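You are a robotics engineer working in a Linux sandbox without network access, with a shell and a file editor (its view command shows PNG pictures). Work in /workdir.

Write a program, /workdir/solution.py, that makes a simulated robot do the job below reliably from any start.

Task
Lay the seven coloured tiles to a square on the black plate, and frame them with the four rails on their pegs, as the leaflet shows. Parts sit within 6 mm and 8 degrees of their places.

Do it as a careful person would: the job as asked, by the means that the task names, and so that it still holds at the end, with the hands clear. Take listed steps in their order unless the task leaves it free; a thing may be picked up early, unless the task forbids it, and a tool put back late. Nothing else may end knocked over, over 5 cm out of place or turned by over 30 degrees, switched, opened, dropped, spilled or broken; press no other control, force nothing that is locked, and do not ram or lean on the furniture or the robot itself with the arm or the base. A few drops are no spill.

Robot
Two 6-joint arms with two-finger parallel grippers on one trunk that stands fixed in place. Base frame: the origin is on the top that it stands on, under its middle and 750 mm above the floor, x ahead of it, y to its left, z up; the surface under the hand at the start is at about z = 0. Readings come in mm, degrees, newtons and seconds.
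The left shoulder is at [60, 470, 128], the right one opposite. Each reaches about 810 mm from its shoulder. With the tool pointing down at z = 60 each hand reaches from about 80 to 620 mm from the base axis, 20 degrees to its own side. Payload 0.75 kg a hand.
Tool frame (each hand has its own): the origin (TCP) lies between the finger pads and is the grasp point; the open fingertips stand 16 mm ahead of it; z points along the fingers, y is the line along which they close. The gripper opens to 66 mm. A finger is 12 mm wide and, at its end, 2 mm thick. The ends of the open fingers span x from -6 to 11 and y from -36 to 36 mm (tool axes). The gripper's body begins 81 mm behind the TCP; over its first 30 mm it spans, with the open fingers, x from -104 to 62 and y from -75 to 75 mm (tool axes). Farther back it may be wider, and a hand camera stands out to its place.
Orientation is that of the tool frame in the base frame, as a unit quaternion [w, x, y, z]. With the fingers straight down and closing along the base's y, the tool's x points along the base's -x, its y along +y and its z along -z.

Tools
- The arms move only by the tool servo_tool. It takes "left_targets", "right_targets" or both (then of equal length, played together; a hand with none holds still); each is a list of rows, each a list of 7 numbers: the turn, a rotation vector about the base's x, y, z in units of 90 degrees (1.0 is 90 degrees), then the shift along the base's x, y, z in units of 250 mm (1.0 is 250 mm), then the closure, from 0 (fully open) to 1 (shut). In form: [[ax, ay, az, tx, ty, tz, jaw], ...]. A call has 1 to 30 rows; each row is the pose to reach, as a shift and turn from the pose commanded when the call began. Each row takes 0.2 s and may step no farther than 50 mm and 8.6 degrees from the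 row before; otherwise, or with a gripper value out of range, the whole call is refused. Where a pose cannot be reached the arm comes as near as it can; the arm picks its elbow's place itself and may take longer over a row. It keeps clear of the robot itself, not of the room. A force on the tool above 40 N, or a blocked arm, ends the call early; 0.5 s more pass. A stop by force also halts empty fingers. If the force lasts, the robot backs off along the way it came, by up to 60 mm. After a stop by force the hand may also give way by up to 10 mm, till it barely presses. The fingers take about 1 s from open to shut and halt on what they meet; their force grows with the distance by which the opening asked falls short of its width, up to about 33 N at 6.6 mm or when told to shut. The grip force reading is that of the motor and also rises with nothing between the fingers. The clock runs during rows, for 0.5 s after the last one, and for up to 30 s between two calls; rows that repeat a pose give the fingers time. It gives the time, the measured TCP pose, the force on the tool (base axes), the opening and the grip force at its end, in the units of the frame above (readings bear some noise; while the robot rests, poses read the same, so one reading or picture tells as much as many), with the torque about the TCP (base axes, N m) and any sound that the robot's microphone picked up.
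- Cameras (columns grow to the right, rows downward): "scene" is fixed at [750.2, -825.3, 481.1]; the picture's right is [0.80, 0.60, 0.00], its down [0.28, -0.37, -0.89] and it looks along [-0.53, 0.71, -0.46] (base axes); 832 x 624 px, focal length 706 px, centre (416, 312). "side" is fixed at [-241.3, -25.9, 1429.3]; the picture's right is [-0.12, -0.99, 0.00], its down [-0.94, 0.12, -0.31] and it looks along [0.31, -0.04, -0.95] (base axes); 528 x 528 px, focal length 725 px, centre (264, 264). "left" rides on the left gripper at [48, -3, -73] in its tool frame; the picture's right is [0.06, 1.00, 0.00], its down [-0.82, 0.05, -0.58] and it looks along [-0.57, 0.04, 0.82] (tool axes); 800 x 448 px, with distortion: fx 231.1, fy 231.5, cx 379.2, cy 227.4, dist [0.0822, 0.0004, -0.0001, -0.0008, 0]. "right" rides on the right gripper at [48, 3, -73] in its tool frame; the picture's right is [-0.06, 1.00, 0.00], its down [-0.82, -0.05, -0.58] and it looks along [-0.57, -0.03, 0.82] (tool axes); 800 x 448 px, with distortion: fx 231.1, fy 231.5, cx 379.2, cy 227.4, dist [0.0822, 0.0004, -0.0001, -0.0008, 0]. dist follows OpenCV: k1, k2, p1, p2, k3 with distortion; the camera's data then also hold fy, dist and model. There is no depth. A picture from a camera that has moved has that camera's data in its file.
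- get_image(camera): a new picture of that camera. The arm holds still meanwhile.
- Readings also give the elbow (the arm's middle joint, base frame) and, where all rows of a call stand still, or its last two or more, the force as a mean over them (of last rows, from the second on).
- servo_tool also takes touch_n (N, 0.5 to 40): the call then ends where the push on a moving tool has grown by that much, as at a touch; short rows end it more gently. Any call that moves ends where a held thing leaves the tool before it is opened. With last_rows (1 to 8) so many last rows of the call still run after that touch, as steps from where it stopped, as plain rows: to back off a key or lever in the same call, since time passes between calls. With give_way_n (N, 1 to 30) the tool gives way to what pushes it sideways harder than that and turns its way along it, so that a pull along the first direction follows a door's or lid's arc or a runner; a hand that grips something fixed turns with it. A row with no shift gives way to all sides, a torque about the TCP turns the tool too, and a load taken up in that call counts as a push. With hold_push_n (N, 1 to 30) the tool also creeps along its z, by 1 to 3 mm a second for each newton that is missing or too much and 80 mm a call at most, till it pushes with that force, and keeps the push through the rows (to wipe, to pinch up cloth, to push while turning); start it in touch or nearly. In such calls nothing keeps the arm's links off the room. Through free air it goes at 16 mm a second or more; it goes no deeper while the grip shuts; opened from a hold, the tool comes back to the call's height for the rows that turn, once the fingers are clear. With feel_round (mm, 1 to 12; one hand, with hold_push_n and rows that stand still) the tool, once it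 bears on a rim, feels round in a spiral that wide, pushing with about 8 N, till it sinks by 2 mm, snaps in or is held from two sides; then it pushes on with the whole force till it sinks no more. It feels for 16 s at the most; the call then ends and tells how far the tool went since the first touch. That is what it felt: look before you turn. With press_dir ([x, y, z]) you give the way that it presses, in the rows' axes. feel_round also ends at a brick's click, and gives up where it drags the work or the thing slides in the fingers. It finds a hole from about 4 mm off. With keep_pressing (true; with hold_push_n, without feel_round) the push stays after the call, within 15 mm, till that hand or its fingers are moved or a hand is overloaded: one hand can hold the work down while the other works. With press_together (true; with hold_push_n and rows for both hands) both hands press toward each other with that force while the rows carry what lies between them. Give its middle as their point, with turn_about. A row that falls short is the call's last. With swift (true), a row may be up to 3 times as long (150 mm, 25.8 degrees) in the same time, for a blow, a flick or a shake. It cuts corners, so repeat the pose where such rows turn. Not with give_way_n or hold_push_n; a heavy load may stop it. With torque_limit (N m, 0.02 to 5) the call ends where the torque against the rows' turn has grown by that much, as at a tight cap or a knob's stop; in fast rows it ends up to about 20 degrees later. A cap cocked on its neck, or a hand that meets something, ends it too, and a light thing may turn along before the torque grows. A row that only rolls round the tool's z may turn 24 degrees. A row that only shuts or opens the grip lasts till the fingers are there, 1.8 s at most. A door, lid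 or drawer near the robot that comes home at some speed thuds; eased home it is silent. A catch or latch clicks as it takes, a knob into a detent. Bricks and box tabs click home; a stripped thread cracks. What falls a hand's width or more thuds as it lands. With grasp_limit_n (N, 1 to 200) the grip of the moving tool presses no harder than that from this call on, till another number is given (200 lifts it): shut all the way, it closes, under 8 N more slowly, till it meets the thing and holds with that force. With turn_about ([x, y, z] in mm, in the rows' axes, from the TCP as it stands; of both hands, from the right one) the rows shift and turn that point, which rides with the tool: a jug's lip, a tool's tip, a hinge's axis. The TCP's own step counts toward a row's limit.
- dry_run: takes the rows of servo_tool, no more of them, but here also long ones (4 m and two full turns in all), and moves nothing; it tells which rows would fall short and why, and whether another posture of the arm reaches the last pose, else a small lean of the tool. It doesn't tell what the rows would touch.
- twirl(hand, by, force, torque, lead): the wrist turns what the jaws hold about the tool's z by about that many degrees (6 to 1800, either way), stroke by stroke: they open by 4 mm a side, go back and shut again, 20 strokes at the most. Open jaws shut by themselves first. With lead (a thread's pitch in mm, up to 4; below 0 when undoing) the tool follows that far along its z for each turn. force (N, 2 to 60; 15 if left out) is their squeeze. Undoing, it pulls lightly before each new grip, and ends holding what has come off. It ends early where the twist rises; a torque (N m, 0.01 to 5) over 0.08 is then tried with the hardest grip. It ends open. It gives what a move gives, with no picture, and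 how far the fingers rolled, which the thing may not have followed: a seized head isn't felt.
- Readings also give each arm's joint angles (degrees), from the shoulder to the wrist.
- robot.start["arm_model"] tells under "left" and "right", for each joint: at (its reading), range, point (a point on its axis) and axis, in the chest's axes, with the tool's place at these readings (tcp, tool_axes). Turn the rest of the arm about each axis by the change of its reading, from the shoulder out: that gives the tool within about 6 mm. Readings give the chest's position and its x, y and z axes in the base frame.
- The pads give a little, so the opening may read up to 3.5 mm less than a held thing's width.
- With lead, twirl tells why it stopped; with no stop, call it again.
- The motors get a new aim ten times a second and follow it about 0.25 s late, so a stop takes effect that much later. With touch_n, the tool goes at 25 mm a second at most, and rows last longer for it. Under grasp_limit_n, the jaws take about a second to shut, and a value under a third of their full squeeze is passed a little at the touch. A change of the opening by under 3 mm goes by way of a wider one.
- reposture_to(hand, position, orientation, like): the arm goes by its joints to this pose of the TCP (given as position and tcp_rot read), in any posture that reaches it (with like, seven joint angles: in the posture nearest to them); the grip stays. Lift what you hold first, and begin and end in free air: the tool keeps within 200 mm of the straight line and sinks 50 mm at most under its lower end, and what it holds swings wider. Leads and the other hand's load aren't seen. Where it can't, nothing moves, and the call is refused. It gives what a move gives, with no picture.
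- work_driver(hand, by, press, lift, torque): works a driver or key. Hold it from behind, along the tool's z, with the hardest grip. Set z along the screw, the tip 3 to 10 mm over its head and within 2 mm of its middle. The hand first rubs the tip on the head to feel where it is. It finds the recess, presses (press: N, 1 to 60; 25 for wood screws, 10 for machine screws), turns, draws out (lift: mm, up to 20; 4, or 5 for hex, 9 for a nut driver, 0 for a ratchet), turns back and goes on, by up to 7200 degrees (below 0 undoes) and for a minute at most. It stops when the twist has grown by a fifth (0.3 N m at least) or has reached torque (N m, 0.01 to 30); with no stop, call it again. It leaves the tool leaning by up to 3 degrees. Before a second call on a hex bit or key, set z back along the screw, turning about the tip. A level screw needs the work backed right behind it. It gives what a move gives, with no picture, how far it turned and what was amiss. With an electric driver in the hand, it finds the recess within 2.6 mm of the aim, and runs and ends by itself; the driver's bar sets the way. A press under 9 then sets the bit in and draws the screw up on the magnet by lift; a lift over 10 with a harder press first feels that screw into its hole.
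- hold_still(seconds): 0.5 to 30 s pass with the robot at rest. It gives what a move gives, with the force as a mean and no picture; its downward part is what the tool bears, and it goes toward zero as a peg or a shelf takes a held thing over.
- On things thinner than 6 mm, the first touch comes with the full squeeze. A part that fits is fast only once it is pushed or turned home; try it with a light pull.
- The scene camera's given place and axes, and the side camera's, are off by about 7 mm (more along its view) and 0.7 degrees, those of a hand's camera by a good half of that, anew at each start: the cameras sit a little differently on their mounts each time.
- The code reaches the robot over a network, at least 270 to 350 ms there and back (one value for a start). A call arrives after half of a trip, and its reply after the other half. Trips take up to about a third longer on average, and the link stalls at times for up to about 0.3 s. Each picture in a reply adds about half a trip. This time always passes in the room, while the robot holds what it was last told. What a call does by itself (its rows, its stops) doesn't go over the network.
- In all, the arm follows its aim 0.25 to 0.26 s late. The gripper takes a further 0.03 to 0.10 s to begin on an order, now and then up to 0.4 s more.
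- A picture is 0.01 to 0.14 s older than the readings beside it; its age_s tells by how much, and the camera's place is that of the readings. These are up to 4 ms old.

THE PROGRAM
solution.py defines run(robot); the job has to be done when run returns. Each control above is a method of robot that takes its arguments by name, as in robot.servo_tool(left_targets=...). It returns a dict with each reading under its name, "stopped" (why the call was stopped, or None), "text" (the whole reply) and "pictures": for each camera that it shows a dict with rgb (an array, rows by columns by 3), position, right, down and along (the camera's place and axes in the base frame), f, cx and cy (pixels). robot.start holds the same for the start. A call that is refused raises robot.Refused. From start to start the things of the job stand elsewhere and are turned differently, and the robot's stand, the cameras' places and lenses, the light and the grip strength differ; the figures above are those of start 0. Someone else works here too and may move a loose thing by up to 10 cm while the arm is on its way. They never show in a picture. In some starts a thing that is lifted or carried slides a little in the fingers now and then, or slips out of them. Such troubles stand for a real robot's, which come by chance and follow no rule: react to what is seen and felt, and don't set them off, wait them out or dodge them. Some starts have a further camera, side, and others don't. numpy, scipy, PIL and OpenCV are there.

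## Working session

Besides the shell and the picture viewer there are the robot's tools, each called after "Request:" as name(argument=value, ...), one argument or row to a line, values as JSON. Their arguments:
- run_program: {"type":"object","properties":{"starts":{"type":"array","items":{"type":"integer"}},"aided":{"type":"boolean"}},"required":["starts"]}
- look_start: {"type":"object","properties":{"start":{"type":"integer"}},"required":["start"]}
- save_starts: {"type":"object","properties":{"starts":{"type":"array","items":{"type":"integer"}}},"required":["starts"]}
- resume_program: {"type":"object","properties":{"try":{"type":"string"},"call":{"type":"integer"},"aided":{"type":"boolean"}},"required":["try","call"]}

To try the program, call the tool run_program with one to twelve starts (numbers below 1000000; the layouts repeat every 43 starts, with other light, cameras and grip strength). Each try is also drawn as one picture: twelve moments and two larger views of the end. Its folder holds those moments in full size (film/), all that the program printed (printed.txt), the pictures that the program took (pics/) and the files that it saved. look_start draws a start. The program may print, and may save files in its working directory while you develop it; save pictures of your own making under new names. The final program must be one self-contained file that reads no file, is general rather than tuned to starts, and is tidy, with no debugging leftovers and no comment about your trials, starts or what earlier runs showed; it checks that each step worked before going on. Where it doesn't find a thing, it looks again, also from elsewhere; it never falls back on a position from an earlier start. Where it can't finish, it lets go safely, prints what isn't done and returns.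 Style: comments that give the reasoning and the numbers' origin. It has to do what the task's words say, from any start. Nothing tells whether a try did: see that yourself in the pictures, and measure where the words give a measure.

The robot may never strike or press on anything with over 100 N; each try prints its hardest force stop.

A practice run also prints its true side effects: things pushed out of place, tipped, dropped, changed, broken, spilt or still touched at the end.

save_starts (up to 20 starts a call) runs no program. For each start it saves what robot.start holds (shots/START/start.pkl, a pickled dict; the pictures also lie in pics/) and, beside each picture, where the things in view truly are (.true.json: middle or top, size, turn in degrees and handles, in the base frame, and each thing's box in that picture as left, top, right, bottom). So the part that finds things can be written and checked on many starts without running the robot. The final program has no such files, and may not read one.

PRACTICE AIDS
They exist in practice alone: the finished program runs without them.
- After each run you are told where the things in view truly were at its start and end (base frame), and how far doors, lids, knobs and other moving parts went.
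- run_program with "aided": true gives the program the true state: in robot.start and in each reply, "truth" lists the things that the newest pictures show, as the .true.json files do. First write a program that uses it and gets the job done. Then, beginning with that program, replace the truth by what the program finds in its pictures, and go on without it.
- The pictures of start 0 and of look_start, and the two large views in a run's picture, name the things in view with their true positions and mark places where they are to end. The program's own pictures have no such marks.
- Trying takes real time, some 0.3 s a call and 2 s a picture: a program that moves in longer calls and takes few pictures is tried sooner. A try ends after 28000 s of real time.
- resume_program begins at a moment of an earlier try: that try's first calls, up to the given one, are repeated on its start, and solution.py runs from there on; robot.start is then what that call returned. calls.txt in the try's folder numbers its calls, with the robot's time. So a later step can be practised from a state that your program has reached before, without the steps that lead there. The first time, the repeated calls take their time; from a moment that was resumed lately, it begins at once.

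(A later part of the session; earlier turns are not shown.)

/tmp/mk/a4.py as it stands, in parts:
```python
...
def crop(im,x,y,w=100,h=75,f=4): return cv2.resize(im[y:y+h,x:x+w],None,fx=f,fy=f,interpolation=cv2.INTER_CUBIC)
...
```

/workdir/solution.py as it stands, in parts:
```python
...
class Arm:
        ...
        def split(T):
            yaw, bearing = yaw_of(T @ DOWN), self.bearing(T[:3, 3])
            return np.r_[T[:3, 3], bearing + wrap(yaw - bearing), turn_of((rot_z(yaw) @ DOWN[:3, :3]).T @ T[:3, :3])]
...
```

Request:
run_program(
  starts=[388,391,393,394,395,399,401,407,410,412,413,416],
)

```text
start 388: the program ran to its end; ended at 1399 s after 679 calls; force stops 0; side effects: none; picture: runs/048_start388/film.png
truly, at the start (base frame, mm): frame rail middle [304.0, -274.0, 16.0], turned -96.0 degrees; frame rail middle [355.0, -305.0, 16.0], turned -87.0 degrees; frame rail middle [403.0, -285.0, 16.0], turned -96.0 degrees; frame rail middle [453.0, -290.0, 16.0], turned -96.0 degrees; large triangle tile middle [118.0, 267.0, 3.0], turned 31.0 degrees; large triangle tile middle [444.0, 279.0, 3.0], turned -102.0 degrees; small triangle tile middle [179.0, -371.0, 3.0], turned -9.0 degrees; small triangle tile middle [320.0, 206.0, 3.0], turned 136.0 degrees; parallelogram tile middle [214.0, -201.0, 3.0], turned 6.0 degrees; medium triangle tile middle [360.0, 124.0, 3.0], turned -90.0 degrees; square tile middle [107.0, -12.0, 3.0], turned -28.0 degrees; wooden cube middle [425.0, 445.0, 15.0], turned -110.0 degrees; wooden cube middle [395.0, 515.0, 15.0], turned -55.0 degrees; wooden cube middle [415.0, 375.0, 15.0], turned -78.0 degrees; wooden cube middle [470.0, 535.0, 15.0], turned -102.0 degrees; wooden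 cube middle [500.0, 465.0, 15.0], turned -85.0 degrees
truly, at the end (base frame, mm): frame rail middle [404.0, -16.0, 20.0], turned 90.0 degrees; frame rail middle [339.0, -98.0, 20.0], turned 0.0 degrees; frame rail middle [321.0, 49.0, 20.0], turned 180.0 degrees; frame rail middle [257.0, -33.0, 20.0], turned 90.0 degrees; large triangle tile middle [391.0, -29.0, 17.0], turned -141.0 degrees; large triangle tile middle [329.0, -85.0, 17.0], turned 129.0 degrees; small triangle tile middle [365.0, 36.0, 17.0], turned -141.0 degrees; small triangle tile middle [302.0, -24.0, 17.0], turned -141.0 degrees; parallelogram tile middle [284.0, -42.0, 17.0], turned -6.0 degrees; medium triangle tile middle [287.0, 21.0, 17.0], turned 129.0 degrees; square tile middle [332.0, 6.0, 17.0], turned -44.0 degrees; read button middle [266.0, -517.0, 34.0], slid to -0.0 (shut 0.0, open 3.0); colour reader middle [300.0, -475.0, 14.0], turned -90.0 degrees; colour reader switch middle [335.0, -517.0, 33.0], turned to -12.0 degrees (shut -12.0, open 12.0); tangram tray middle [275.0, 425.0, 5.0], turned -90.0 degrees; wooden cube middle [395.0, 515.0, 15.0], turned -55.0 degrees
truly, parts that move: posting box lid turns from 0 (shut) to 105 (open) degrees: -0 at the start, -0 to -0 on the way, -0 at the end; read button slides from 0 (shut) to 3 (open) mm: -0 at the start, -0 to -0 on the way, -0 at the end; colour reader switch turns from -12 (shut) to 12 (open) degrees: -12 at the start, -12 to -12 on the way, -12 at the end; turntable switch turns from -12 (shut) to 12 (open) degrees: -12 at the start, -12 to -12 on the way, -12 at the end; turntable plate turns from 0 (shut) to 360 (open) degrees: -0 at the start, -0 to -0 on the way, -0 at the end
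Looking again, since the yellow tile slipped out of the fingers.
The square is laid and framed.

start 391: the program ran to its end; ended at 1843 s after 809 calls; force stops 0; side effects: none; picture: runs/048_start391/film.png
truly, at the start (base frame, mm): frame rail middle [256.0, -140.0, 6.0], turned -88.0 degrees; frame rail middle [91.0, 45.0, 6.0], turned 92.0 degrees; frame rail middle [347.0, -176.0, 16.0], turned -35.0 degrees; frame rail middle [465.0, -160.0, 16.0], turned -90.0 degrees; large triangle tile middle [109.0, 253.0, 3.0], turned -34.0 degrees; large triangle tile middle [366.0, 363.0, 3.0], turned -103.0 degrees; small triangle tile middle [191.0, -93.0, 3.0], turned -102.0 degrees; small triangle tile middle [244.0, 360.0, 3.0], turned 134.0 degrees; parallelogram tile middle [73.0, -161.0, 3.0], turned 23.0 degrees; medium triangle tile middle [362.0, 248.0, 3.0], turned -75.0 degrees; square tile middle [227.0, 220.0, 3.0], turned 169.0 degrees; frame plate middle [330.0, 75.0, 11.0], turned -90.0 degrees; rail board middle [390.0, -160.0, 5.0], turned -90.0 degrees; colour reader middle [300.0, -375.0, 14.0], turned -90.0 degrees; tangram leaflet middle [606.0, 62.0, 133.0], turned -89.0 degrees; colour reader switch middle [335.0, -417.0, 33.0], turned to -12.0 degrees (shut -12.0, open 12.0)
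truly, at the end (base frame, mm): frame rail middle [404.0, 83.0, 20.0], turned 90.0 degrees; frame rail middle [257.0, 65.0, 20.0], turned 90.0 degrees; frame rail middle [340.0, 1.0, 20.0], turned 180.0 degrees; frame rail middle [322.0, 147.0, 20.0], turned 180.0 degrees; large triangle tile middle [391.0, 70.0, 17.0], turned -141.0 degrees; large triangle tile middle [329.0, 14.0, 17.0], turned 129.0 degrees; small triangle tile middle [365.0, 134.0, 17.0], turned -141.0 degrees; small triangle tile middle [302.0, 75.0, 17.0], turned -141.0 degrees; parallelogram tile middle [284.0, 58.0, 17.0], turned 174.0 degrees; medium triangle tile middle [287.0, 120.0, 17.0], turned 129.0 degrees; square tile middle [331.0, 105.0, 17.0], turned 45.0 degrees; read button middle [266.0, -417.0, 34.0], slid to -0.0 (shut 0.0, open 3.0); colour reader switch middle [335.0, -417.0, 33.0], turned to -12.0 degrees (shut -12.0, open 12.0); colour reader middle [300.0, -375.0, 14.0], turned -90.0 degrees; timer start button middle [230.0, -539.0, 28.0], slid to -0.0 (shut 0.0, open 3.0); tangram tray middle [275.0, 525.0, 5.0], turned -90.0 degrees
truly, parts that move: colour reader switch turns from -12 (shut) to 12 (open) degrees: -12 at the start, -12 to -12 on the way, -12 at the end; read button slides from 0 (shut) to 3 (open) mm: -0 at the start, -0 to -0 on the way, -0 at the end; timer start button slides from 0 (shut) to 3 (open) mm: -0 at the start, -0 to -0 on the way, -0 at the end; timer reset button slides from 0 (shut) to 3 (open) mm: -0 at the start, -0 to -0 on the way, -0 at the end; turntable switch turns from -12 (shut) to 12 (open) degrees: -12 at the start, -12 to -12 on the way, -12 at the end
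Looking again, since a rail does not go onto its pegs.
Looking again, since the pink tile slipped out of the fingers.
Looking again, since the yellow tile slipped out of the fingers.
Looking again, since the orange tile slipped out of the fingers.
Looking again, since the green tile slipped out of the fingers.
The square is laid and framed.

start 393: the program ran to its end; ended at 1307 s after 595 calls; force stops 0; side effects: none; picture: runs/048_start393/film.png
truly, at the start (base frame, mm): frame rail middle [370.0, -132.0, 16.0], turned 88.0 degrees; frame rail middle [287.0, -270.0, 6.0], turned 171.0 degrees; frame rail middle [422.0, -240.0, 16.0], turned -81.0 degrees; frame rail middle [462.0, -160.0, 16.0], turned -89.0 degrees; large triangle tile middle [192.0, 359.0, 3.0], turned 124.0 degrees; large triangle tile middle [492.0, 360.0, 3.0], turned -114.0 degrees; small triangle tile middle [262.0, 226.0, 8.0], turned 111.0 degrees; small triangle tile middle [155.0, 211.0, 3.0], turned -16.0 degrees; parallelogram tile middle [177.0, -134.0, 3.0], turned -162.0 degrees; medium triangle tile middle [430.0, 237.0, 3.0], turned 112.0 degrees; square tile middle [265.0, 241.0, 3.0], turned -48.0 degrees; rail board middle [387.0, -162.0, 5.0], turned -89.0 degrees; frame plate middle [330.0, 75.0, 11.0], turned -90.0 degrees; tangram leaflet middle [601.0, 64.0, 133.0], turned -91.0 degrees; wooden cube middle [415.0, 475.0, 15.0], turned -78.0 degrees; colour reader middle [300.0, -375.0, 14.0], turned -90.0 degrees
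truly, at the end (base frame, mm): frame rail middle [404.0, 84.0, 20.0], turned 90.0 degrees; frame rail middle [322.0, 148.0, 20.0], turned 0.0 degrees; frame rail middle [339.0, 1.0, 20.0], turned 180.0 degrees; frame rail middle [257.0, 66.0, 20.0], turned 90.0 degrees; large triangle tile middle [391.0, 71.0, 17.0], turned -141.0 degrees; large triangle tile middle [329.0, 14.0, 17.0], turned 129.0 degrees; small triangle tile middle [364.0, 135.0, 17.0], turned -141.0 degrees; small triangle tile middle [302.0, 75.0, 17.0], turned -141.0 degrees; parallelogram tile middle [284.0, 58.0, 17.0], turned 174.0 degrees; medium triangle tile middle [287.0, 120.0, 17.0], turned 129.0 degrees; square tile middle [331.0, 105.0, 17.0], turned -45.0 degrees; read button middle [266.0, -417.0, 34.0], slid to -0.0 (shut 0.0, open 3.0); colour reader switch middle [335.0, -417.0, 33.0], turned to -12.0 degrees (shut -12.0, open 12.0); colour reader middle [300.0, -375.0, 14.0], turned -90.0 degrees; timer start button middle [230.0, -539.0, 28.0], slid to -0.0 (shut 0.0, open 3.0); tangram tray middle [275.0, 525.0, 5.0], turned -90.0 degrees
truly, parts that move: read button slides from 0 (shut) to 3 (open) mm: -0 at the start, -0 to -0 on the way, -0 at the end; colour reader switch turns from -12 (shut) to 12 (open) degrees: -12 at the start, -12 to -12 on the way, -12 at the end; timer start button slides from 0 (shut) to 3 (open) mm: -0 at the start, -0 to -0 on the way, -0 at the end; timer reset button slides from 0 (shut) to 3 (open) mm: -0 at the start, -0 to -0 on the way, -0 at the end; turntable switch turns from -12 (shut) to 12 (open) degrees: -12 at the start, -12 to -12 on the way, -12 at the end; turntable plate turns from 0 (shut) to 360 (open) degrees: -0 at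 the start, -0 to -0 on the way, -0 at the end
The square is laid and framed.

start 394: the program ran to its end; ended at 1729 s after 760 calls; force stops 0; side effects: none; picture: runs/048_start394/film.png
truly, at the start (base frame, mm): frame rail middle [315.0, -160.0, 16.0], turned -90.0 degrees; frame rail middle [365.0, -160.0, 16.0], turned -90.0 degrees; frame rail middle [535.0, -242.0, 6.0], turned 78.0 degrees; frame rail middle [454.0, -196.0, 16.0], turned -107.0 degrees; large triangle tile middle [141.0, 334.0, 3.0], turned 59.0 degrees; large triangle tile middle [378.0, 362.0, 3.0], turned -120.0 degrees; small triangle tile middle [136.0, 86.0, 3.0], turned -23.0 degrees; small triangle tile middle [603.0, 335.0, 3.0], turned -15.0 degrees; parallelogram tile middle [181.0, -198.0, 3.0], turned 17.0 degrees; medium triangle tile middle [322.0, 238.0, 3.0], turned -82.0 degrees; square tile middle [222.0, 222.0, 3.0], turned -3.0 degrees; rail board middle [390.0, -160.0, 5.0], turned -90.0 degrees; frame plate middle [330.0, 75.0, 11.0], turned -90.0 degrees; tangram leaflet middle [595.0, 60.0, 133.0], turned -90.0 degrees; colour reader middle [300.0, -375.0, 14.0], turned -90.0 degrees; wooden cube middle [415.0, 475.0, 15.0], turned -78.0 degrees
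truly, at the end (base frame, mm): frame rail middle [404.0, 84.0, 20.0], turned -90.0 degrees; frame rail middle [339.0, 1.0, 20.0], turned 180.0 degrees; frame rail middle [322.0, 148.0, 20.0], turned 0.0 degrees; frame rail middle [257.0, 66.0, 20.0], turned 90.0 degrees; large triangle tile middle [391.0, 71.0, 17.0], turned -141.0 degrees; large triangle tile middle [329.0, 14.0, 17.0], turned 129.0 degrees; small triangle tile middle [364.0, 134.0, 17.0], turned -141.0 degrees; small triangle tile middle [301.0, 74.0, 17.0], turned -141.0 degrees; parallelogram tile middle [284.0, 58.0, 17.0], turned -6.0 degrees; medium triangle tile middle [287.0, 121.0, 17.0], turned 129.0 degrees; square tile middle [330.0, 105.0, 17.0], turned 45.0 degrees; read button middle [266.0, -417.0, 34.0], slid to -0.0 (shut 0.0, open 3.0); colour reader switch middle [335.0, -417.0, 33.0], turned to -12.0 degrees (shut -12.0, open 12.0); colour reader middle [300.0, -375.0, 14.0], turned -90.0 degrees; timer start button middle [230.0, -539.0, 28.0], slid to -0.0 (shut 0.0, open 3.0); tangram tray middle [275.0, 525.0, 5.0], turned -90.0 degrees
truly, parts that move: read button slides from 0 (shut) to 3 (open) mm: -0 at the start, -0 to -0 on the way, -0 at the end; colour reader switch turns from -12 (shut) to 12 (open) degrees: -12 at the start, -12 to -12 on the way, -12 at the end; timer start button slides from 0 (shut) to 3 (open) mm: -0 at the start, -0 to -0 on the way, -0 at the end; timer reset button slides from 0 (shut) to 3 (open) mm: -0 at the start, -0 to -0 on the way, -0 at the end; turntable switch turns from -12 (shut) to 12 (open) degrees: -12 at the start, -12 to -12 on the way, -12 at the end; turntable plate turns from 0 (shut) to 360 (open) degrees: -0 at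 the start, -0 to -0 on the way, -0 at the end
Looking again, since a rail is no longer where it was.
Looking again, since the fingers did not close on the blue tile.
The square is laid and framed.

start 395: the program ran to its end; ended at 1375 s after 647 calls; force stops 0; side effects: none; picture: runs/048_start395/film.png
truly, at the start (base frame, mm): frame rail middle [265.0, -226.0, 16.0], turned -75.0 degrees; frame rail middle [315.0, -260.0, 16.0], turned -90.0 degrees; frame rail middle [365.0, -260.0, 16.0], turned -90.0 degrees; frame rail middle [415.0, -260.0, 16.0], turned -90.0 degrees; large triangle tile middle [70.0, 241.0, 3.0], turned -112.0 degrees; large triangle tile middle [330.0, 246.0, 3.0], turned -74.0 degrees; small triangle tile middle [123.0, -212.0, 3.0], turned 66.0 degrees; small triangle tile middle [372.0, 125.0, 3.0], turned -21.0 degrees; parallelogram tile middle [134.0, -326.0, 3.0], turned -133.0 degrees; medium triangle tile middle [332.0, 149.0, 3.0], turned -89.0 degrees; square tile middle [110.0, 136.0, 3.0], turned -74.0 degrees; wooden cube middle [375.0, 445.0, 15.0], turned -110.0 degrees; wooden cube middle [450.0, 465.0, 15.0], turned -85.0 degrees; wooden cube middle [345.0, 515.0, 15.0], turned -55.0 degrees; wooden cube middle [420.0, 535.0, 15.0], turned -102.0 degrees; posting box lid middle [372.0, 655.0, 84.0], turned to -0.0 degrees (shut 0.0, open 105.0)
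truly, at the end (base frame, mm): frame rail middle [290.0, -99.0, 20.0], turned 180.0 degrees; frame rail middle [354.0, -16.0, 20.0], turned 90.0 degrees; frame rail middle [272.0, 48.0, 20.0], turned 180.0 degrees; frame rail middle [207.0, -35.0, 20.0], turned 90.0 degrees; large triangle tile middle [341.0, -29.0, 17.0], turned -141.0 degrees; large triangle tile middle [279.0, -86.0, 17.0], turned 129.0 degrees; small triangle tile middle [314.0, 34.0, 17.0], turned -141.0 degrees; small triangle tile middle [252.0, -26.0, 17.0], turned -142.0 degrees; parallelogram tile middle [234.0, -43.0, 17.0], turned -7.0 degrees; medium triangle tile middle [237.0, 21.0, 17.0], turned 128.0 degrees; square tile middle [281.0, 5.0, 17.0], turned -135.0 degrees; colour reader switch middle [285.0, -517.0, 33.0], turned to -12.0 degrees (shut -12.0, open 12.0); read button middle [216.0, -517.0, 34.0], slid to -0.0 (shut 0.0, open 3.0); colour reader middle [250.0, -475.0, 14.0], turned -90.0 degrees; tangram tray middle [225.0, 425.0, 5.0], turned -90.0 degrees; wooden cube middle [375.0, 445.0, 15.0], turned -110.0 degrees
truly, parts that move: posting box lid turns from 0 (shut) to 105 (open) degrees: -0 at the start, -0 to -0 on the way, -0 at the end; colour reader switch turns from -12 (shut) to 12 (open) degrees: -12 at the start, -12 to -12 on the way, -12 at the end; read button slides from 0 (shut) to 3 (open) mm: -0 at the start, -0 to -0 on the way, -0 at the end; turntable switch turns from -12 (shut) to 12 (open) degrees: -12 at the start, -12 to -12 on the way, -12 at the end
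The square is laid and framed.

start 399: the program ran to its end; ended at 1112 s after 539 calls; force stops 0; side effects: none; picture: runs/048_start399/film.png
truly, at the start (base frame, mm): frame rail middle [2.0, -267.0, 6.0], turned 58.0 degrees; frame rail middle [315.0, -310.0, 16.0], turned -90.0 degrees; frame rail middle [365.0, -310.0, 16.0], turned -90.0 degrees; frame rail middle [242.0, -281.0, 16.0], turned -56.0 degrees; large triangle tile middle [135.0, 187.0, 3.0], turned 80.0 degrees; large triangle tile middle [415.0, 226.0, 3.0], turned -115.0 degrees; small triangle tile middle [199.0, 91.0, 3.0], turned 76.0 degrees; small triangle tile middle [294.0, 156.0, 3.0], turned 77.0 degrees; parallelogram tile middle [108.0, -289.0, 3.0], turned 177.0 degrees; medium triangle tile middle [304.0, 79.0, 3.0], turned -104.0 degrees; square tile middle [87.0, -50.0, 3.0], turned 68.0 degrees; posting box lid middle [372.0, 605.0, 84.0], turned to -0.0 degrees (shut 0.0, open 105.0); wooden cube middle [420.0, 485.0, 15.0], turned -102.0 degrees; wooden cube middle [345.0, 465.0, 15.0], turned -55.0 degrees; wooden cube middle [450.0, 415.0, 15.0], turned -85.0 degrees; wooden cube middle [375.0, 395.0, 15.0], turned -110.0 degrees
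truly, at the end (base frame, mm): frame rail middle [207.0, -84.0, 20.0], turned 90.0 degrees; frame rail middle [354.0, -66.0, 20.0], turned 90.0 degrees; frame rail middle [289.0, -148.0, 20.0], turned 180.0 degrees; frame rail middle [271.0, -1.0, 20.0], turned 0.0 degrees; large triangle tile middle [341.0, -79.0, 17.0], turned -141.0 degrees; large triangle tile middle [278.0, -136.0, 17.0], turned 129.0 degrees; small triangle tile middle [314.0, -14.0, 17.0], turned -141.0 degrees; small triangle tile middle [252.0, -74.0, 17.0], turned -141.0 degrees; parallelogram tile middle [234.0, -91.0, 17.0], turned 174.0 degrees; medium triangle tile middle [236.0, -29.0, 17.0], turned 130.0 degrees; square tile middle [281.0, -44.0, 17.0], turned 45.0 degrees; colour reader middle [250.0, -525.0, 14.0], turned -90.0 degrees; wooden cube middle [345.0, 465.0, 15.0], turned -55.0 degrees; colour reader switch middle [285.0, -567.0, 33.0], turned to -12.0 degrees (shut -12.0, open 12.0); tangram tray middle [225.0, 375.0, 5.0], turned -90.0 degrees; posting box lid middle [372.0, 605.0, 84.0], turned to -0.0 degrees (shut 0.0, open 105.0)
truly, parts that move: posting box lid turns from 0 (shut) to 105 (open) degrees: -0 at the start, -0 to -0 on the way, -0 at the end; colour reader switch turns from -12 (shut) to 12 (open) degrees: -12 at the start, -12 to -12 on the way, -12 at the end; read button slides from 0 (shut) to 3 (open) mm: -0 at the start, -0 to -0 on the way, -0 at the end; turntable switch turns from -12 (shut) to 12 (open) degrees: -12 at the start, -12 to -12 on the way, -12 at the end; turntable plate turns from 0 (shut) to 360 (open) degrees: -0 at the start, -0 to -0 on the way, -0 at the end
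The square is laid and framed.

start 401: the program ran to its end; ended at 1664 s after 756 calls; force stops 0; side effects: none; picture: runs/048_start401/film.png
truly, at the start (base frame, mm): frame rail middle [315.0, -210.0, 16.0], turned -90.0 degrees; frame rail middle [365.0, -210.0, 16.0], turned -90.0 degrees; frame rail middle [124.0, -28.0, 6.0], turned 137.0 degrees; frame rail middle [547.0, -236.0, 12.0], turned 10.0 degrees; large triangle tile middle [230.0, 255.0, 3.0], turned -161.0 degrees; large triangle tile middle [472.0, 318.0, 3.0], turned 163.0 degrees; small triangle tile middle [174.0, -141.0, 3.0], turned 112.0 degrees; small triangle tile middle [339.0, 246.0, 3.0], turned -64.0 degrees; parallelogram tile middle [152.0, -323.0, 3.0], turned 159.0 degrees; medium triangle tile middle [389.0, 203.0, 3.0], turned 104.0 degrees; square tile middle [128.0, 173.0, 3.0], turned 89.0 degrees; frame plate middle [330.0, 25.0, 11.0], turned -90.0 degrees; rail board middle [390.0, -210.0, 5.0], turned -90.0 degrees; tangram leaflet middle [595.0, 10.0, 133.0], turned -90.0 degrees; colour reader middle [300.0, -425.0, 14.0], turned -90.0 degrees; colour reader switch middle [335.0, -467.0, 33.0], turned to -12.0 degrees (shut -12.0, open 12.0)
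truly, at the end (base frame, mm): frame rail middle [339.0, -49.0, 20.0], turned 180.0 degrees; frame rail middle [321.0, 98.0, 20.0], turned 0.0 degrees; frame rail middle [404.0, 34.0, 20.0], turned -90.0 degrees; frame rail middle [257.0, 16.0, 20.0], turned 90.0 degrees; large triangle tile middle [391.0, 20.0, 17.0], turned -141.0 degrees; large triangle tile middle [328.0, -36.0, 17.0], turned 129.0 degrees; small triangle tile middle [364.0, 84.0, 17.0], turned -141.0 degrees; small triangle tile middle [301.0, 24.0, 17.0], turned -142.0 degrees; parallelogram tile middle [283.0, 7.0, 17.0], turned 174.0 degrees; medium triangle tile middle [287.0, 70.0, 17.0], turned 129.0 degrees; square tile middle [331.0, 55.0, 17.0], turned 135.0 degrees; read button middle [266.0, -467.0, 34.0], slid to -0.0 (shut 0.0, open 3.0); colour reader switch middle [335.0, -467.0, 33.0], turned to -12.0 degrees (shut -12.0, open 12.0); colour reader middle [300.0, -425.0, 14.0], turned -90.0 degrees; tangram tray middle [275.0, 475.0, 5.0], turned -90.0 degrees; timer start button middle [230.0, -589.0, 28.0], slid to -0.0 (shut 0.0, open 3.0)
truly, parts that move: colour reader switch turns from -12 (shut) to 12 (open) degrees: -12 at the start, -12 to -12 on the way, -12 at the end; read button slides from 0 (shut) to 3 (open) mm: -0 at the start, -0 to -0 on the way, -0 at the end; timer start button slides from 0 (shut) to 3 (open) mm: -0 at the start, -0 to -0 on the way, -0 at the end; turntable switch turns from -12 (shut) to 12 (open) degrees: -12 at the start, -12 to -12 on the way, -12 at the end; turntable plate turns from 0 (shut) to 360 (open) degrees: -0 at the start, -0 to -0 on the way, -0 at the end
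Looking again, since a rail slipped out of the fingers.
Looking again, since the right hand was stopped on its way down: stopped in row 10 (right hand): the held thing left the tool; the commanded pose is now the measured one.
Looking again, since the yellow tile slipped out of the fingers.
Looking again, since the green tile slipped out of the fingers.
Looking again, since seen from close by, a rail needs another grasp.
Looking again, since the left hand was stopped on its way down: stopped in row 10 (left hand): the held thing left the tool; the commanded pose is now the measured one.
Looking again, since a rail slipped out of the fingers.
The square is laid and framed.

start 407: the program ran to its end; ended at 1461 s after 646 calls; force stops 0; side effects: none; picture: runs/048_start407/film.png
truly, at the start (base frame, mm): frame rail middle [109.0, -302.0, 6.0], turned -58.0 degrees; frame rail middle [365.0, -210.0, 16.0], turned -90.0 degrees; frame rail middle [415.0, -210.0, 16.0], turned -90.0 degrees; frame rail middle [191.0, -131.0, 6.0], turned 12.0 degrees; large triangle tile middle [225.0, 252.0, 3.0], turned 165.0 degrees; large triangle tile middle [469.0, 301.0, 3.0], turned -87.0 degrees; small triangle tile middle [148.0, -44.0, 3.0], turned -120.0 degrees; small triangle tile middle [340.0, 309.0, 3.0], turned -72.0 degrees; parallelogram tile middle [216.0, -205.0, 3.0], turned 103.0 degrees; medium triangle tile middle [376.0, 196.0, 3.0], turned -73.0 degrees; square tile middle [161.0, 78.0, 3.0], turned -32.0 degrees; frame plate middle [330.0, 25.0, 11.0], turned -90.0 degrees; rail board middle [390.0, -210.0, 5.0], turned -90.0 degrees; turntable switch middle [449.0, -470.0, 27.0], turned to -12.0 degrees (shut -12.0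, open 12.0); colour reader middle [300.0, -425.0, 14.0], turned -90.0 degrees; colour reader switch middle [335.0, -467.0, 33.0], turned to -12.0 degrees (shut -12.0, open 12.0)
truly, at the end (base frame, mm): frame rail middle [257.0, 16.0, 20.0], turned -90.0 degrees; frame rail middle [404.0, 34.0, 20.0], turned -90.0 degrees; frame rail middle [340.0, -49.0, 20.0], turned 180.0 degrees; frame rail middle [322.0, 98.0, 20.0], turned 180.0 degrees; large triangle tile middle [391.0, 21.0, 17.0], turned -141.0 degrees; large triangle tile middle [329.0, -36.0, 17.0], turned 129.0 degrees; small triangle tile middle [365.0, 85.0, 17.0], turned -141.0 degrees; small triangle tile middle [302.0, 25.0, 17.0], turned -142.0 degrees; parallelogram tile middle [284.0, 7.0, 17.0], turned 174.0 degrees; medium triangle tile middle [289.0, 71.0, 17.0], turned 129.0 degrees; square tile middle [332.0, 55.0, 17.0], turned -45.0 degrees; read button middle [266.0, -467.0, 34.0], slid to -0.0 (shut 0.0, open 3.0); colour reader switch middle [335.0, -467.0, 33.0], turned to -12.0 degrees (shut -12.0, open 12.0); colour reader middle [300.0, -425.0, 14.0], turned -90.0 degrees; tangram tray middle [275.0, 475.0, 5.0], turned -90.0 degrees; timer start button middle [230.0, -589.0, 28.0], slid to -0.0 (shut 0.0, open 3.0)
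truly, parts that move: turntable switch turns from -12 (shut) to 12 (open) degrees: -12 at the start, -12 to -12 on the way, -12 at the end; colour reader switch turns from -12 (shut) to 12 (open) degrees: -12 at the start, -12 to -12 on the way, -12 at the end; read button slides from 0 (shut) to 3 (open) mm: -0 at the start, -0 to -0 on the way, -0 at the end; timer start button slides from 0 (shut) to 3 (open) mm: -0 at the start, -0 to -0 on the way, -0 at the end
The square is laid and framed.

start 410: the program ran to its end; ended at 2016 s after 888 calls; force stops 0; side effects: none; picture: runs/048_start410/film.png
truly, at the start (base frame, mm): frame rail middle [241.0, -322.0, 6.0], turned -178.0 degrees; frame rail middle [423.0, -308.0, 15.0], turned -166.0 degrees; frame rail middle [492.0, -224.0, 16.0], turned -2.0 degrees; frame rail middle [207.0, -139.0, 6.0], turned 28.0 degrees; large triangle tile middle [173.0, 255.0, 3.0], turned -17.0 degrees; large triangle tile middle [426.0, 319.0, 3.0], turned -95.0 degrees; small triangle tile middle [125.0, -262.0, 5.0], turned 64.0 degrees; small triangle tile middle [109.0, 130.0, 3.0], turned 178.0 degrees; parallelogram tile middle [196.0, -261.0, 3.0], turned -95.0 degrees; medium triangle tile middle [369.0, 198.0, 3.0], turned -112.0 degrees; square tile middle [136.0, -38.0, 3.0], turned -55.0 degrees; wooden cube middle [425.0, 495.0, 15.0], turned -110.0 degrees; wooden cube middle [415.0, 425.0, 15.0], turned -78.0 degrees; wooden cube middle [395.0, 565.0, 15.0], turned -55.0 degrees; wooden cube middle [490.0, 440.0, 15.0], turned -40.0 degrees; wooden cube middle [500.0, 515.0, 15.0], turned -85.0 degrees
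truly, at the end (base frame, mm): 
truly, parts that move: read button slides from 0 (shut) to 3 (open) mm: -0 at the start, -0 to -0 on the way, -0 at the end; colour reader switch turns from -12 (shut) to 12 (open) degrees: -12 at the start, -12 to -12 on the way, -12 at the end; timer start button slides from 0 (shut) to 3 (open) mm: -0 at the start, -0 to -0 on the way, -0 at the end; turntable switch turns from -12 (shut) to 12 (open) degrees: -12 at the start, -12 to -12 on the way, -12 at the end; turntable plate turns from 0 (shut) to 360 (open) degrees: -0 at the start, -0 to -0 on the way, -0 at the end
Looking again, since the left hand was stopped on its way down: stopped in row 13 (left hand): the held thing left the tool; the commanded pose is now the measured one.
Looking again, since the orange tile slipped out of the fingers.
Looking again, since the right hand was stopped on its way down: stopped in row 10 (right hand): the held thing left the tool; the commanded pose is now the measured one.
Looking again, since the orange tile slipped out of the fingers.
Looking again, since the fingers did not close on the orange tile.
Looking again, since seen from close by, a rail needs another grasp.
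Looking again, since a rail is no longer where it was.
The square is laid and framed.

start 412: the program ran to its end; ended at 1333 s after 592 calls; force stops 0; side effects: none; picture: runs/048_start412/film.png
truly, at the start (base frame, mm): frame rail middle [494.0, -286.0, 6.0], turned 37.0 degrees; frame rail middle [49.0, -220.0, 6.0], turned -106.0 degrees; frame rail middle [365.0, -210.0, 16.0], turned -90.0 degrees; frame rail middle [417.0, -139.0, 16.0], turned -95.0 degrees; large triangle tile middle [115.0, 280.0, 3.0], turned 106.0 degrees; large triangle tile middle [318.0, 318.0, 3.0], turned -80.0 degrees; small triangle tile middle [130.0, -130.0, 3.0], turned -180.0 degrees; small triangle tile middle [198.0, 170.0, 3.0], turned 6.0 degrees; parallelogram tile middle [185.0, -271.0, 3.0], turned -83.0 degrees; medium triangle tile middle [82.0, 131.0, 3.0], turned 149.0 degrees; square tile middle [108.0, -2.0, 3.0], turned -16.0 degrees; frame plate middle [280.0, 25.0, 11.0], turned -90.0 degrees; tangram leaflet middle [553.0, 40.0, 133.0], turned -90.0 degrees; rail board middle [340.0, -210.0, 5.0], turned -90.0 degrees; colour reader middle [250.0, -425.0, 14.0], turned -90.0 degrees; colour reader switch middle [285.0, -467.0, 33.0], turned to -12.0 degrees (shut -12.0, open 12.0)
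truly, at the end (base frame, mm): frame rail middle [271.0, 99.0, 20.0], turned 180.0 degrees; frame rail middle [289.0, -48.0, 20.0], turned -180.0 degrees; frame rail middle [353.0, 34.0, 20.0], turned -90.0 degrees; frame rail middle [207.0, 16.0, 20.0], turned -90.0 degrees; large triangle tile middle [341.0, 21.0, 17.0], turned -141.0 degrees; large triangle tile middle [279.0, -35.0, 17.0], turned 129.0 degrees; small triangle tile middle [314.0, 85.0, 17.0], turned -141.0 degrees; small triangle tile middle [251.0, 25.0, 17.0], turned -141.0 degrees; parallelogram tile middle [234.0, 8.0, 17.0], turned -6.0 degrees; medium triangle tile middle [237.0, 72.0, 17.0], turned 130.0 degrees; square tile middle [281.0, 56.0, 17.0], turned -44.0 degrees; colour reader switch middle [285.0, -467.0, 33.0], turned to -12.0 degrees (shut -12.0, open 12.0); read button middle [216.0, -467.0, 34.0], slid to -0.0 (shut 0.0, open 3.0); colour reader middle [250.0, -425.0, 14.0], turned -90.0 degrees; wooden cube middle [365.0, 425.0, 15.0], turned -78.0 degrees; tangram tray middle [225.0, 475.0, 5.0], turned -90.0 degrees
truly, parts that move: colour reader switch turns from -12 (shut) to 12 (open) degrees: -12 at the start, -12 to -12 on the way, -12 at the end; read button slides from 0 (shut) to 3 (open) mm: -0 at the start, -0 to -0 on the way, -0 at the end; turntable switch turns from -12 (shut) to 12 (open) degrees: -12 at the start, -12 to -12 on the way, -12 at the end; timer start button slides from 0 (shut) to 3 (open) mm: -0 at the start, -0 to -0 on the way, -0 at the end; turntable plate turns from 0 (shut) to 360 (open) degrees: -0 at the start, -0 to -0 on the way, -0 at the end
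The square is laid and framed.

start 413: the program ran to its end; ended at 1480 s after 759 calls; force stops 0; side effects: none; picture: runs/048_start413/film.png
truly, at the start (base frame, mm): frame rail middle [315.0, -160.0, 16.0], turned -90.0 degrees; frame rail middle [115.0, -251.0, 6.0], turned -104.0 degrees; frame rail middle [475.0, 191.0, 6.0], turned 91.0 degrees; frame rail middle [527.0, -253.0, 6.0], turned -139.0 degrees; large triangle tile middle [201.0, 325.0, 3.0], turned -173.0 degrees; large triangle tile middle [336.0, 368.0, 3.0], turned -91.0 degrees; small triangle tile middle [209.0, -86.0, 3.0], turned 75.0 degrees; small triangle tile middle [595.0, 332.0, 3.0], turned 77.0 degrees; parallelogram tile middle [236.0, -218.0, 3.0], turned -82.0 degrees; medium triangle tile middle [281.0, 225.0, 3.0], turned -82.0 degrees; square tile middle [172.0, 98.0, 3.0], turned 1.0 degrees; frame plate middle [330.0, 75.0, 11.0], turned -90.0 degrees; rail board middle [390.0, -160.0, 5.0], turned -90.0 degrees; wooden cube middle [415.0, 475.0, 15.0], turned -78.0 degrees; tangram leaflet middle [603.0, 44.0, 133.0], turned -88.0 degrees; wooden cube middle [490.0, 490.0, 15.0], turned -40.0 degrees
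truly, at the end (base frame, mm): frame rail middle [404.0, 83.0, 20.0], turned -90.0 degrees; frame rail middle [340.0, 1.0, 20.0], turned 180.0 degrees; frame rail middle [257.0, 66.0, 20.0], turned -90.0 degrees; frame rail middle [322.0, 148.0, 20.0], turned 0.0 degrees; large triangle tile middle [391.0, 70.0, 17.0], turned -141.0 degrees; large triangle tile middle [328.0, 14.0, 17.0], turned 129.0 degrees; small triangle tile middle [364.0, 134.0, 17.0], turned -141.0 degrees; small triangle tile middle [302.0, 75.0, 17.0], turned -141.0 degrees; parallelogram tile middle [284.0, 58.0, 17.0], turned -6.0 degrees; medium triangle tile middle [287.0, 120.0, 17.0], turned 129.0 degrees; square tile middle [331.0, 105.0, 17.0], turned -45.0 degrees; read button middle [266.0, -417.0, 34.0], slid to -0.0 (shut 0.0, open 3.0); colour reader switch middle [335.0, -417.0, 33.0], turned to -12.0 degrees (shut -12.0, open 12.0); colour reader middle [300.0, -375.0, 14.0], turned -90.0 degrees; timer start button middle [230.0, -539.0, 28.0], slid to -0.0 (shut 0.0, open 3.0); tangram tray middle [275.0, 525.0, 5.0], turned -90.0 degrees
truly, parts that move: read button slides from 0 (shut) to 3 (open) mm: -0 at the start, -0 to -0 on the way, -0 at the end; colour reader switch turns from -12 (shut) to 12 (open) degrees: -12 at the start, -12 to -12 on the way, -12 at the end; timer start button slides from 0 (shut) to 3 (open) mm: -0 at the start, -0 to -0 on the way, -0 at the end; turntable switch turns from -12 (shut) to 12 (open) degrees: -12 at the start, -12 to -12 on the way, -12 at the end; turntable plate turns from 0 (shut) to 360 (open) degrees: -0 at the start, -0 to -0 on the way, -0 at the end
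The square is laid and framed.

start 416: the program ran to its end; ended at 1334 s after 600 calls; force stops 0; side effects: none; picture: runs/048_start416/film.png
truly, at the start (base frame, mm): frame rail middle [146.0, 84.0, 6.0], turned -84.0 degrees; frame rail middle [322.0, -245.0, 16.0], turned 18.0 degrees; frame rail middle [415.0, -160.0, 16.0], turned -90.0 degrees; frame rail middle [465.0, -160.0, 16.0], turned -90.0 degrees; large triangle tile middle [262.0, 382.0, 3.0], turned -85.0 degrees; large triangle tile middle [456.0, 366.0, 3.0], turned 132.0 degrees; small triangle tile middle [202.0, -254.0, 3.0], turned 132.0 degrees; small triangle tile middle [236.0, 284.0, 5.0], turned 94.0 degrees; parallelogram tile middle [181.0, -110.0, 3.0], turned -50.0 degrees; medium triangle tile middle [356.0, 231.0, 3.0], turned -98.0 degrees; square tile middle [232.0, 245.0, 3.0], turned -13.0 degrees; rail board middle [390.0, -160.0, 5.0], turned -90.0 degrees; frame plate middle [330.0, 75.0, 11.0], turned -90.0 degrees; tangram leaflet middle [603.0, 62.0, 133.0], turned -90.0 degrees; colour reader middle [300.0, -375.0, 14.0], turned -90.0 degrees; colour reader switch middle [335.0, -417.0, 33.0], turned to -12.0 degrees (shut -12.0, open 12.0)
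truly, at the end (base frame, mm): frame rail middle [404.0, 84.0, 20.0], turned -90.0 degrees; frame rail middle [321.0, 148.0, 20.0], turned 180.0 degrees; frame rail middle [339.0, 1.0, 20.0], turned 180.0 degrees; frame rail middle [257.0, 66.0, 20.0], turned 90.0 degrees; large triangle tile middle [391.0, 71.0, 17.0], turned -141.0 degrees; large triangle tile middle [329.0, 14.0, 17.0], turned 129.0 degrees; small triangle tile middle [365.0, 135.0, 17.0], turned -141.0 degrees; small triangle tile middle [302.0, 74.0, 17.0], turned -141.0 degrees; parallelogram tile middle [284.0, 58.0, 17.0], turned -6.0 degrees; medium triangle tile middle [288.0, 121.0, 17.0], turned 129.0 degrees; square tile middle [332.0, 105.0, 17.0], turned -45.0 degrees; read button middle [266.0, -417.0, 34.0], slid to -0.0 (shut 0.0, open 3.0); colour reader switch middle [335.0, -417.0, 33.0], turned to -12.0 degrees (shut -12.0, open 12.0); colour reader middle [300.0, -375.0, 14.0], turned -90.0 degrees; timer start button middle [230.0, -539.0, 28.0], slid to -0.0 (shut 0.0, open 3.0); tangram tray middle [275.0, 525.0, 5.0], turned -90.0 degrees
truly, parts that move: colour reader switch turns from -12 (shut) to 12 (open) degrees: -12 at the start, -12 to -12 on the way, -12 at the end; read button slides from 0 (shut) to 3 (open) mm: -0 at the start, -0 to -0 on the way, -0 at the end; timer start button slides from 0 (shut) to 3 (open) mm: -0 at the start, -0 to -0 on the way, -0 at the end; timer reset button slides from 0 (shut) to 3 (open) mm: -0 at the start, -0 to -0 on the way, -0 at the end; turntable switch turns from -12 (shut) to 12 (open) degrees: -12 at the start, -12 to -12 on the way, -12 at the end
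The square is laid and framed.
```

```bash
cd /workdir && python3 - <<'E'
from PIL import Image
import glob
f=sorted(glob.glob('runs/048_start410/film/*.png'))[-1]
im=Image.open(f).convert('RGB'); print(f, im.size)
p=sorted(glob.glob('runs/048_start410/pics/*.png'), key=lambda s:int(s.split('/')[-1].split('_')[0]))[-2:]
print(p)
W=Image.new('RGB',(1600,448+500))
for i,q in enumerate(p): W.paste(Image.open(q).convert('RGB'),(800*i,0))
W.paste(im.resize((800,500)),(0,448))
w,h=im.size
W.paste(im.crop((int(w*0.40),int(h*0.45),int(w*0.78),int(h*0.78))).resize((800,434),Image.LANCZOS),(800,448))
W.resize((1280,758)).save('v/a.png')
E
cmp solution.py runs/048_start410/solution.py && echo same; for d in runs/047* runs/048*; do echo -n "$(basename $d):$(grep -c 'slipped' $d/printed.txt) "; done; echo; cat runs/047*/printed.txt runs/048*/printed.txt | sed 's/the [a-z]* tile/TILE/; s/row [0-9]*/row N/; s/left hand/hand/g; s/right hand/hand/g' | sort | uniq -c | sort -rn
```

```text
runs/048_start410/film/11_2016s.png (640, 400)
['runs/048_start410/pics/948_right.png', 'runs/048_start410/pics/951_left.png']
same
047_start344:3 047_start346:1 047_start347:2 047_start349:1 047_start353:3 047_start357:1 047_start362:0 047_start363:0 047_start365:0 047_start368:1 047_start371:6 047_start378:0 048_start388:1 048_start391:4 048_start393:0 048_start394:0 048_start395:0 048_start399:0 048_start401:4 048_start407:0 048_start410:2 048_start412:0 048_start413:0 048_start416:0 
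     24 The square is laid and framed.
     23 Looking again, since TILE slipped out of the fingers.
     11 Looking again, since the hand was stopped on its way down: stopped in row N (hand): the held thing left the tool; the commanded pose is now the measured one.
      6 Looking again, since a rail slipped out of the fingers.
      5 Looking again, since the fingers did not close on TILE.
      3 Looking again, since seen from close by, a rail needs another grasp.
      3 Looking again, since a rail is no longer where it was.
      3 Looking again, since TILE left the proper place.
      2 Looking again, since the fingers did not close on a rail.
      1 Looking again, since seen from close by, TILE needs another grasp.
      1 Looking again, since a rail does not go onto its pegs.
      1 Looking again, since TILE is no longer where it was.
```

View /workdir/v/a.png

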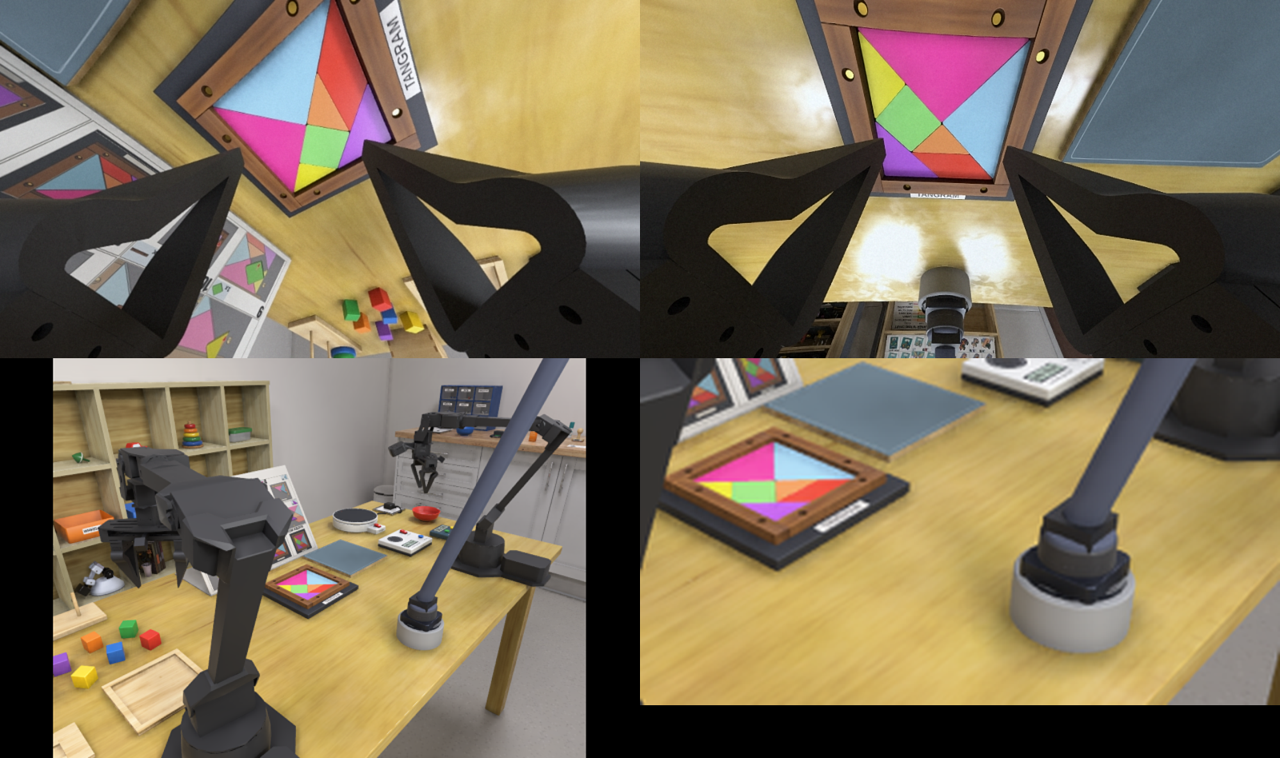

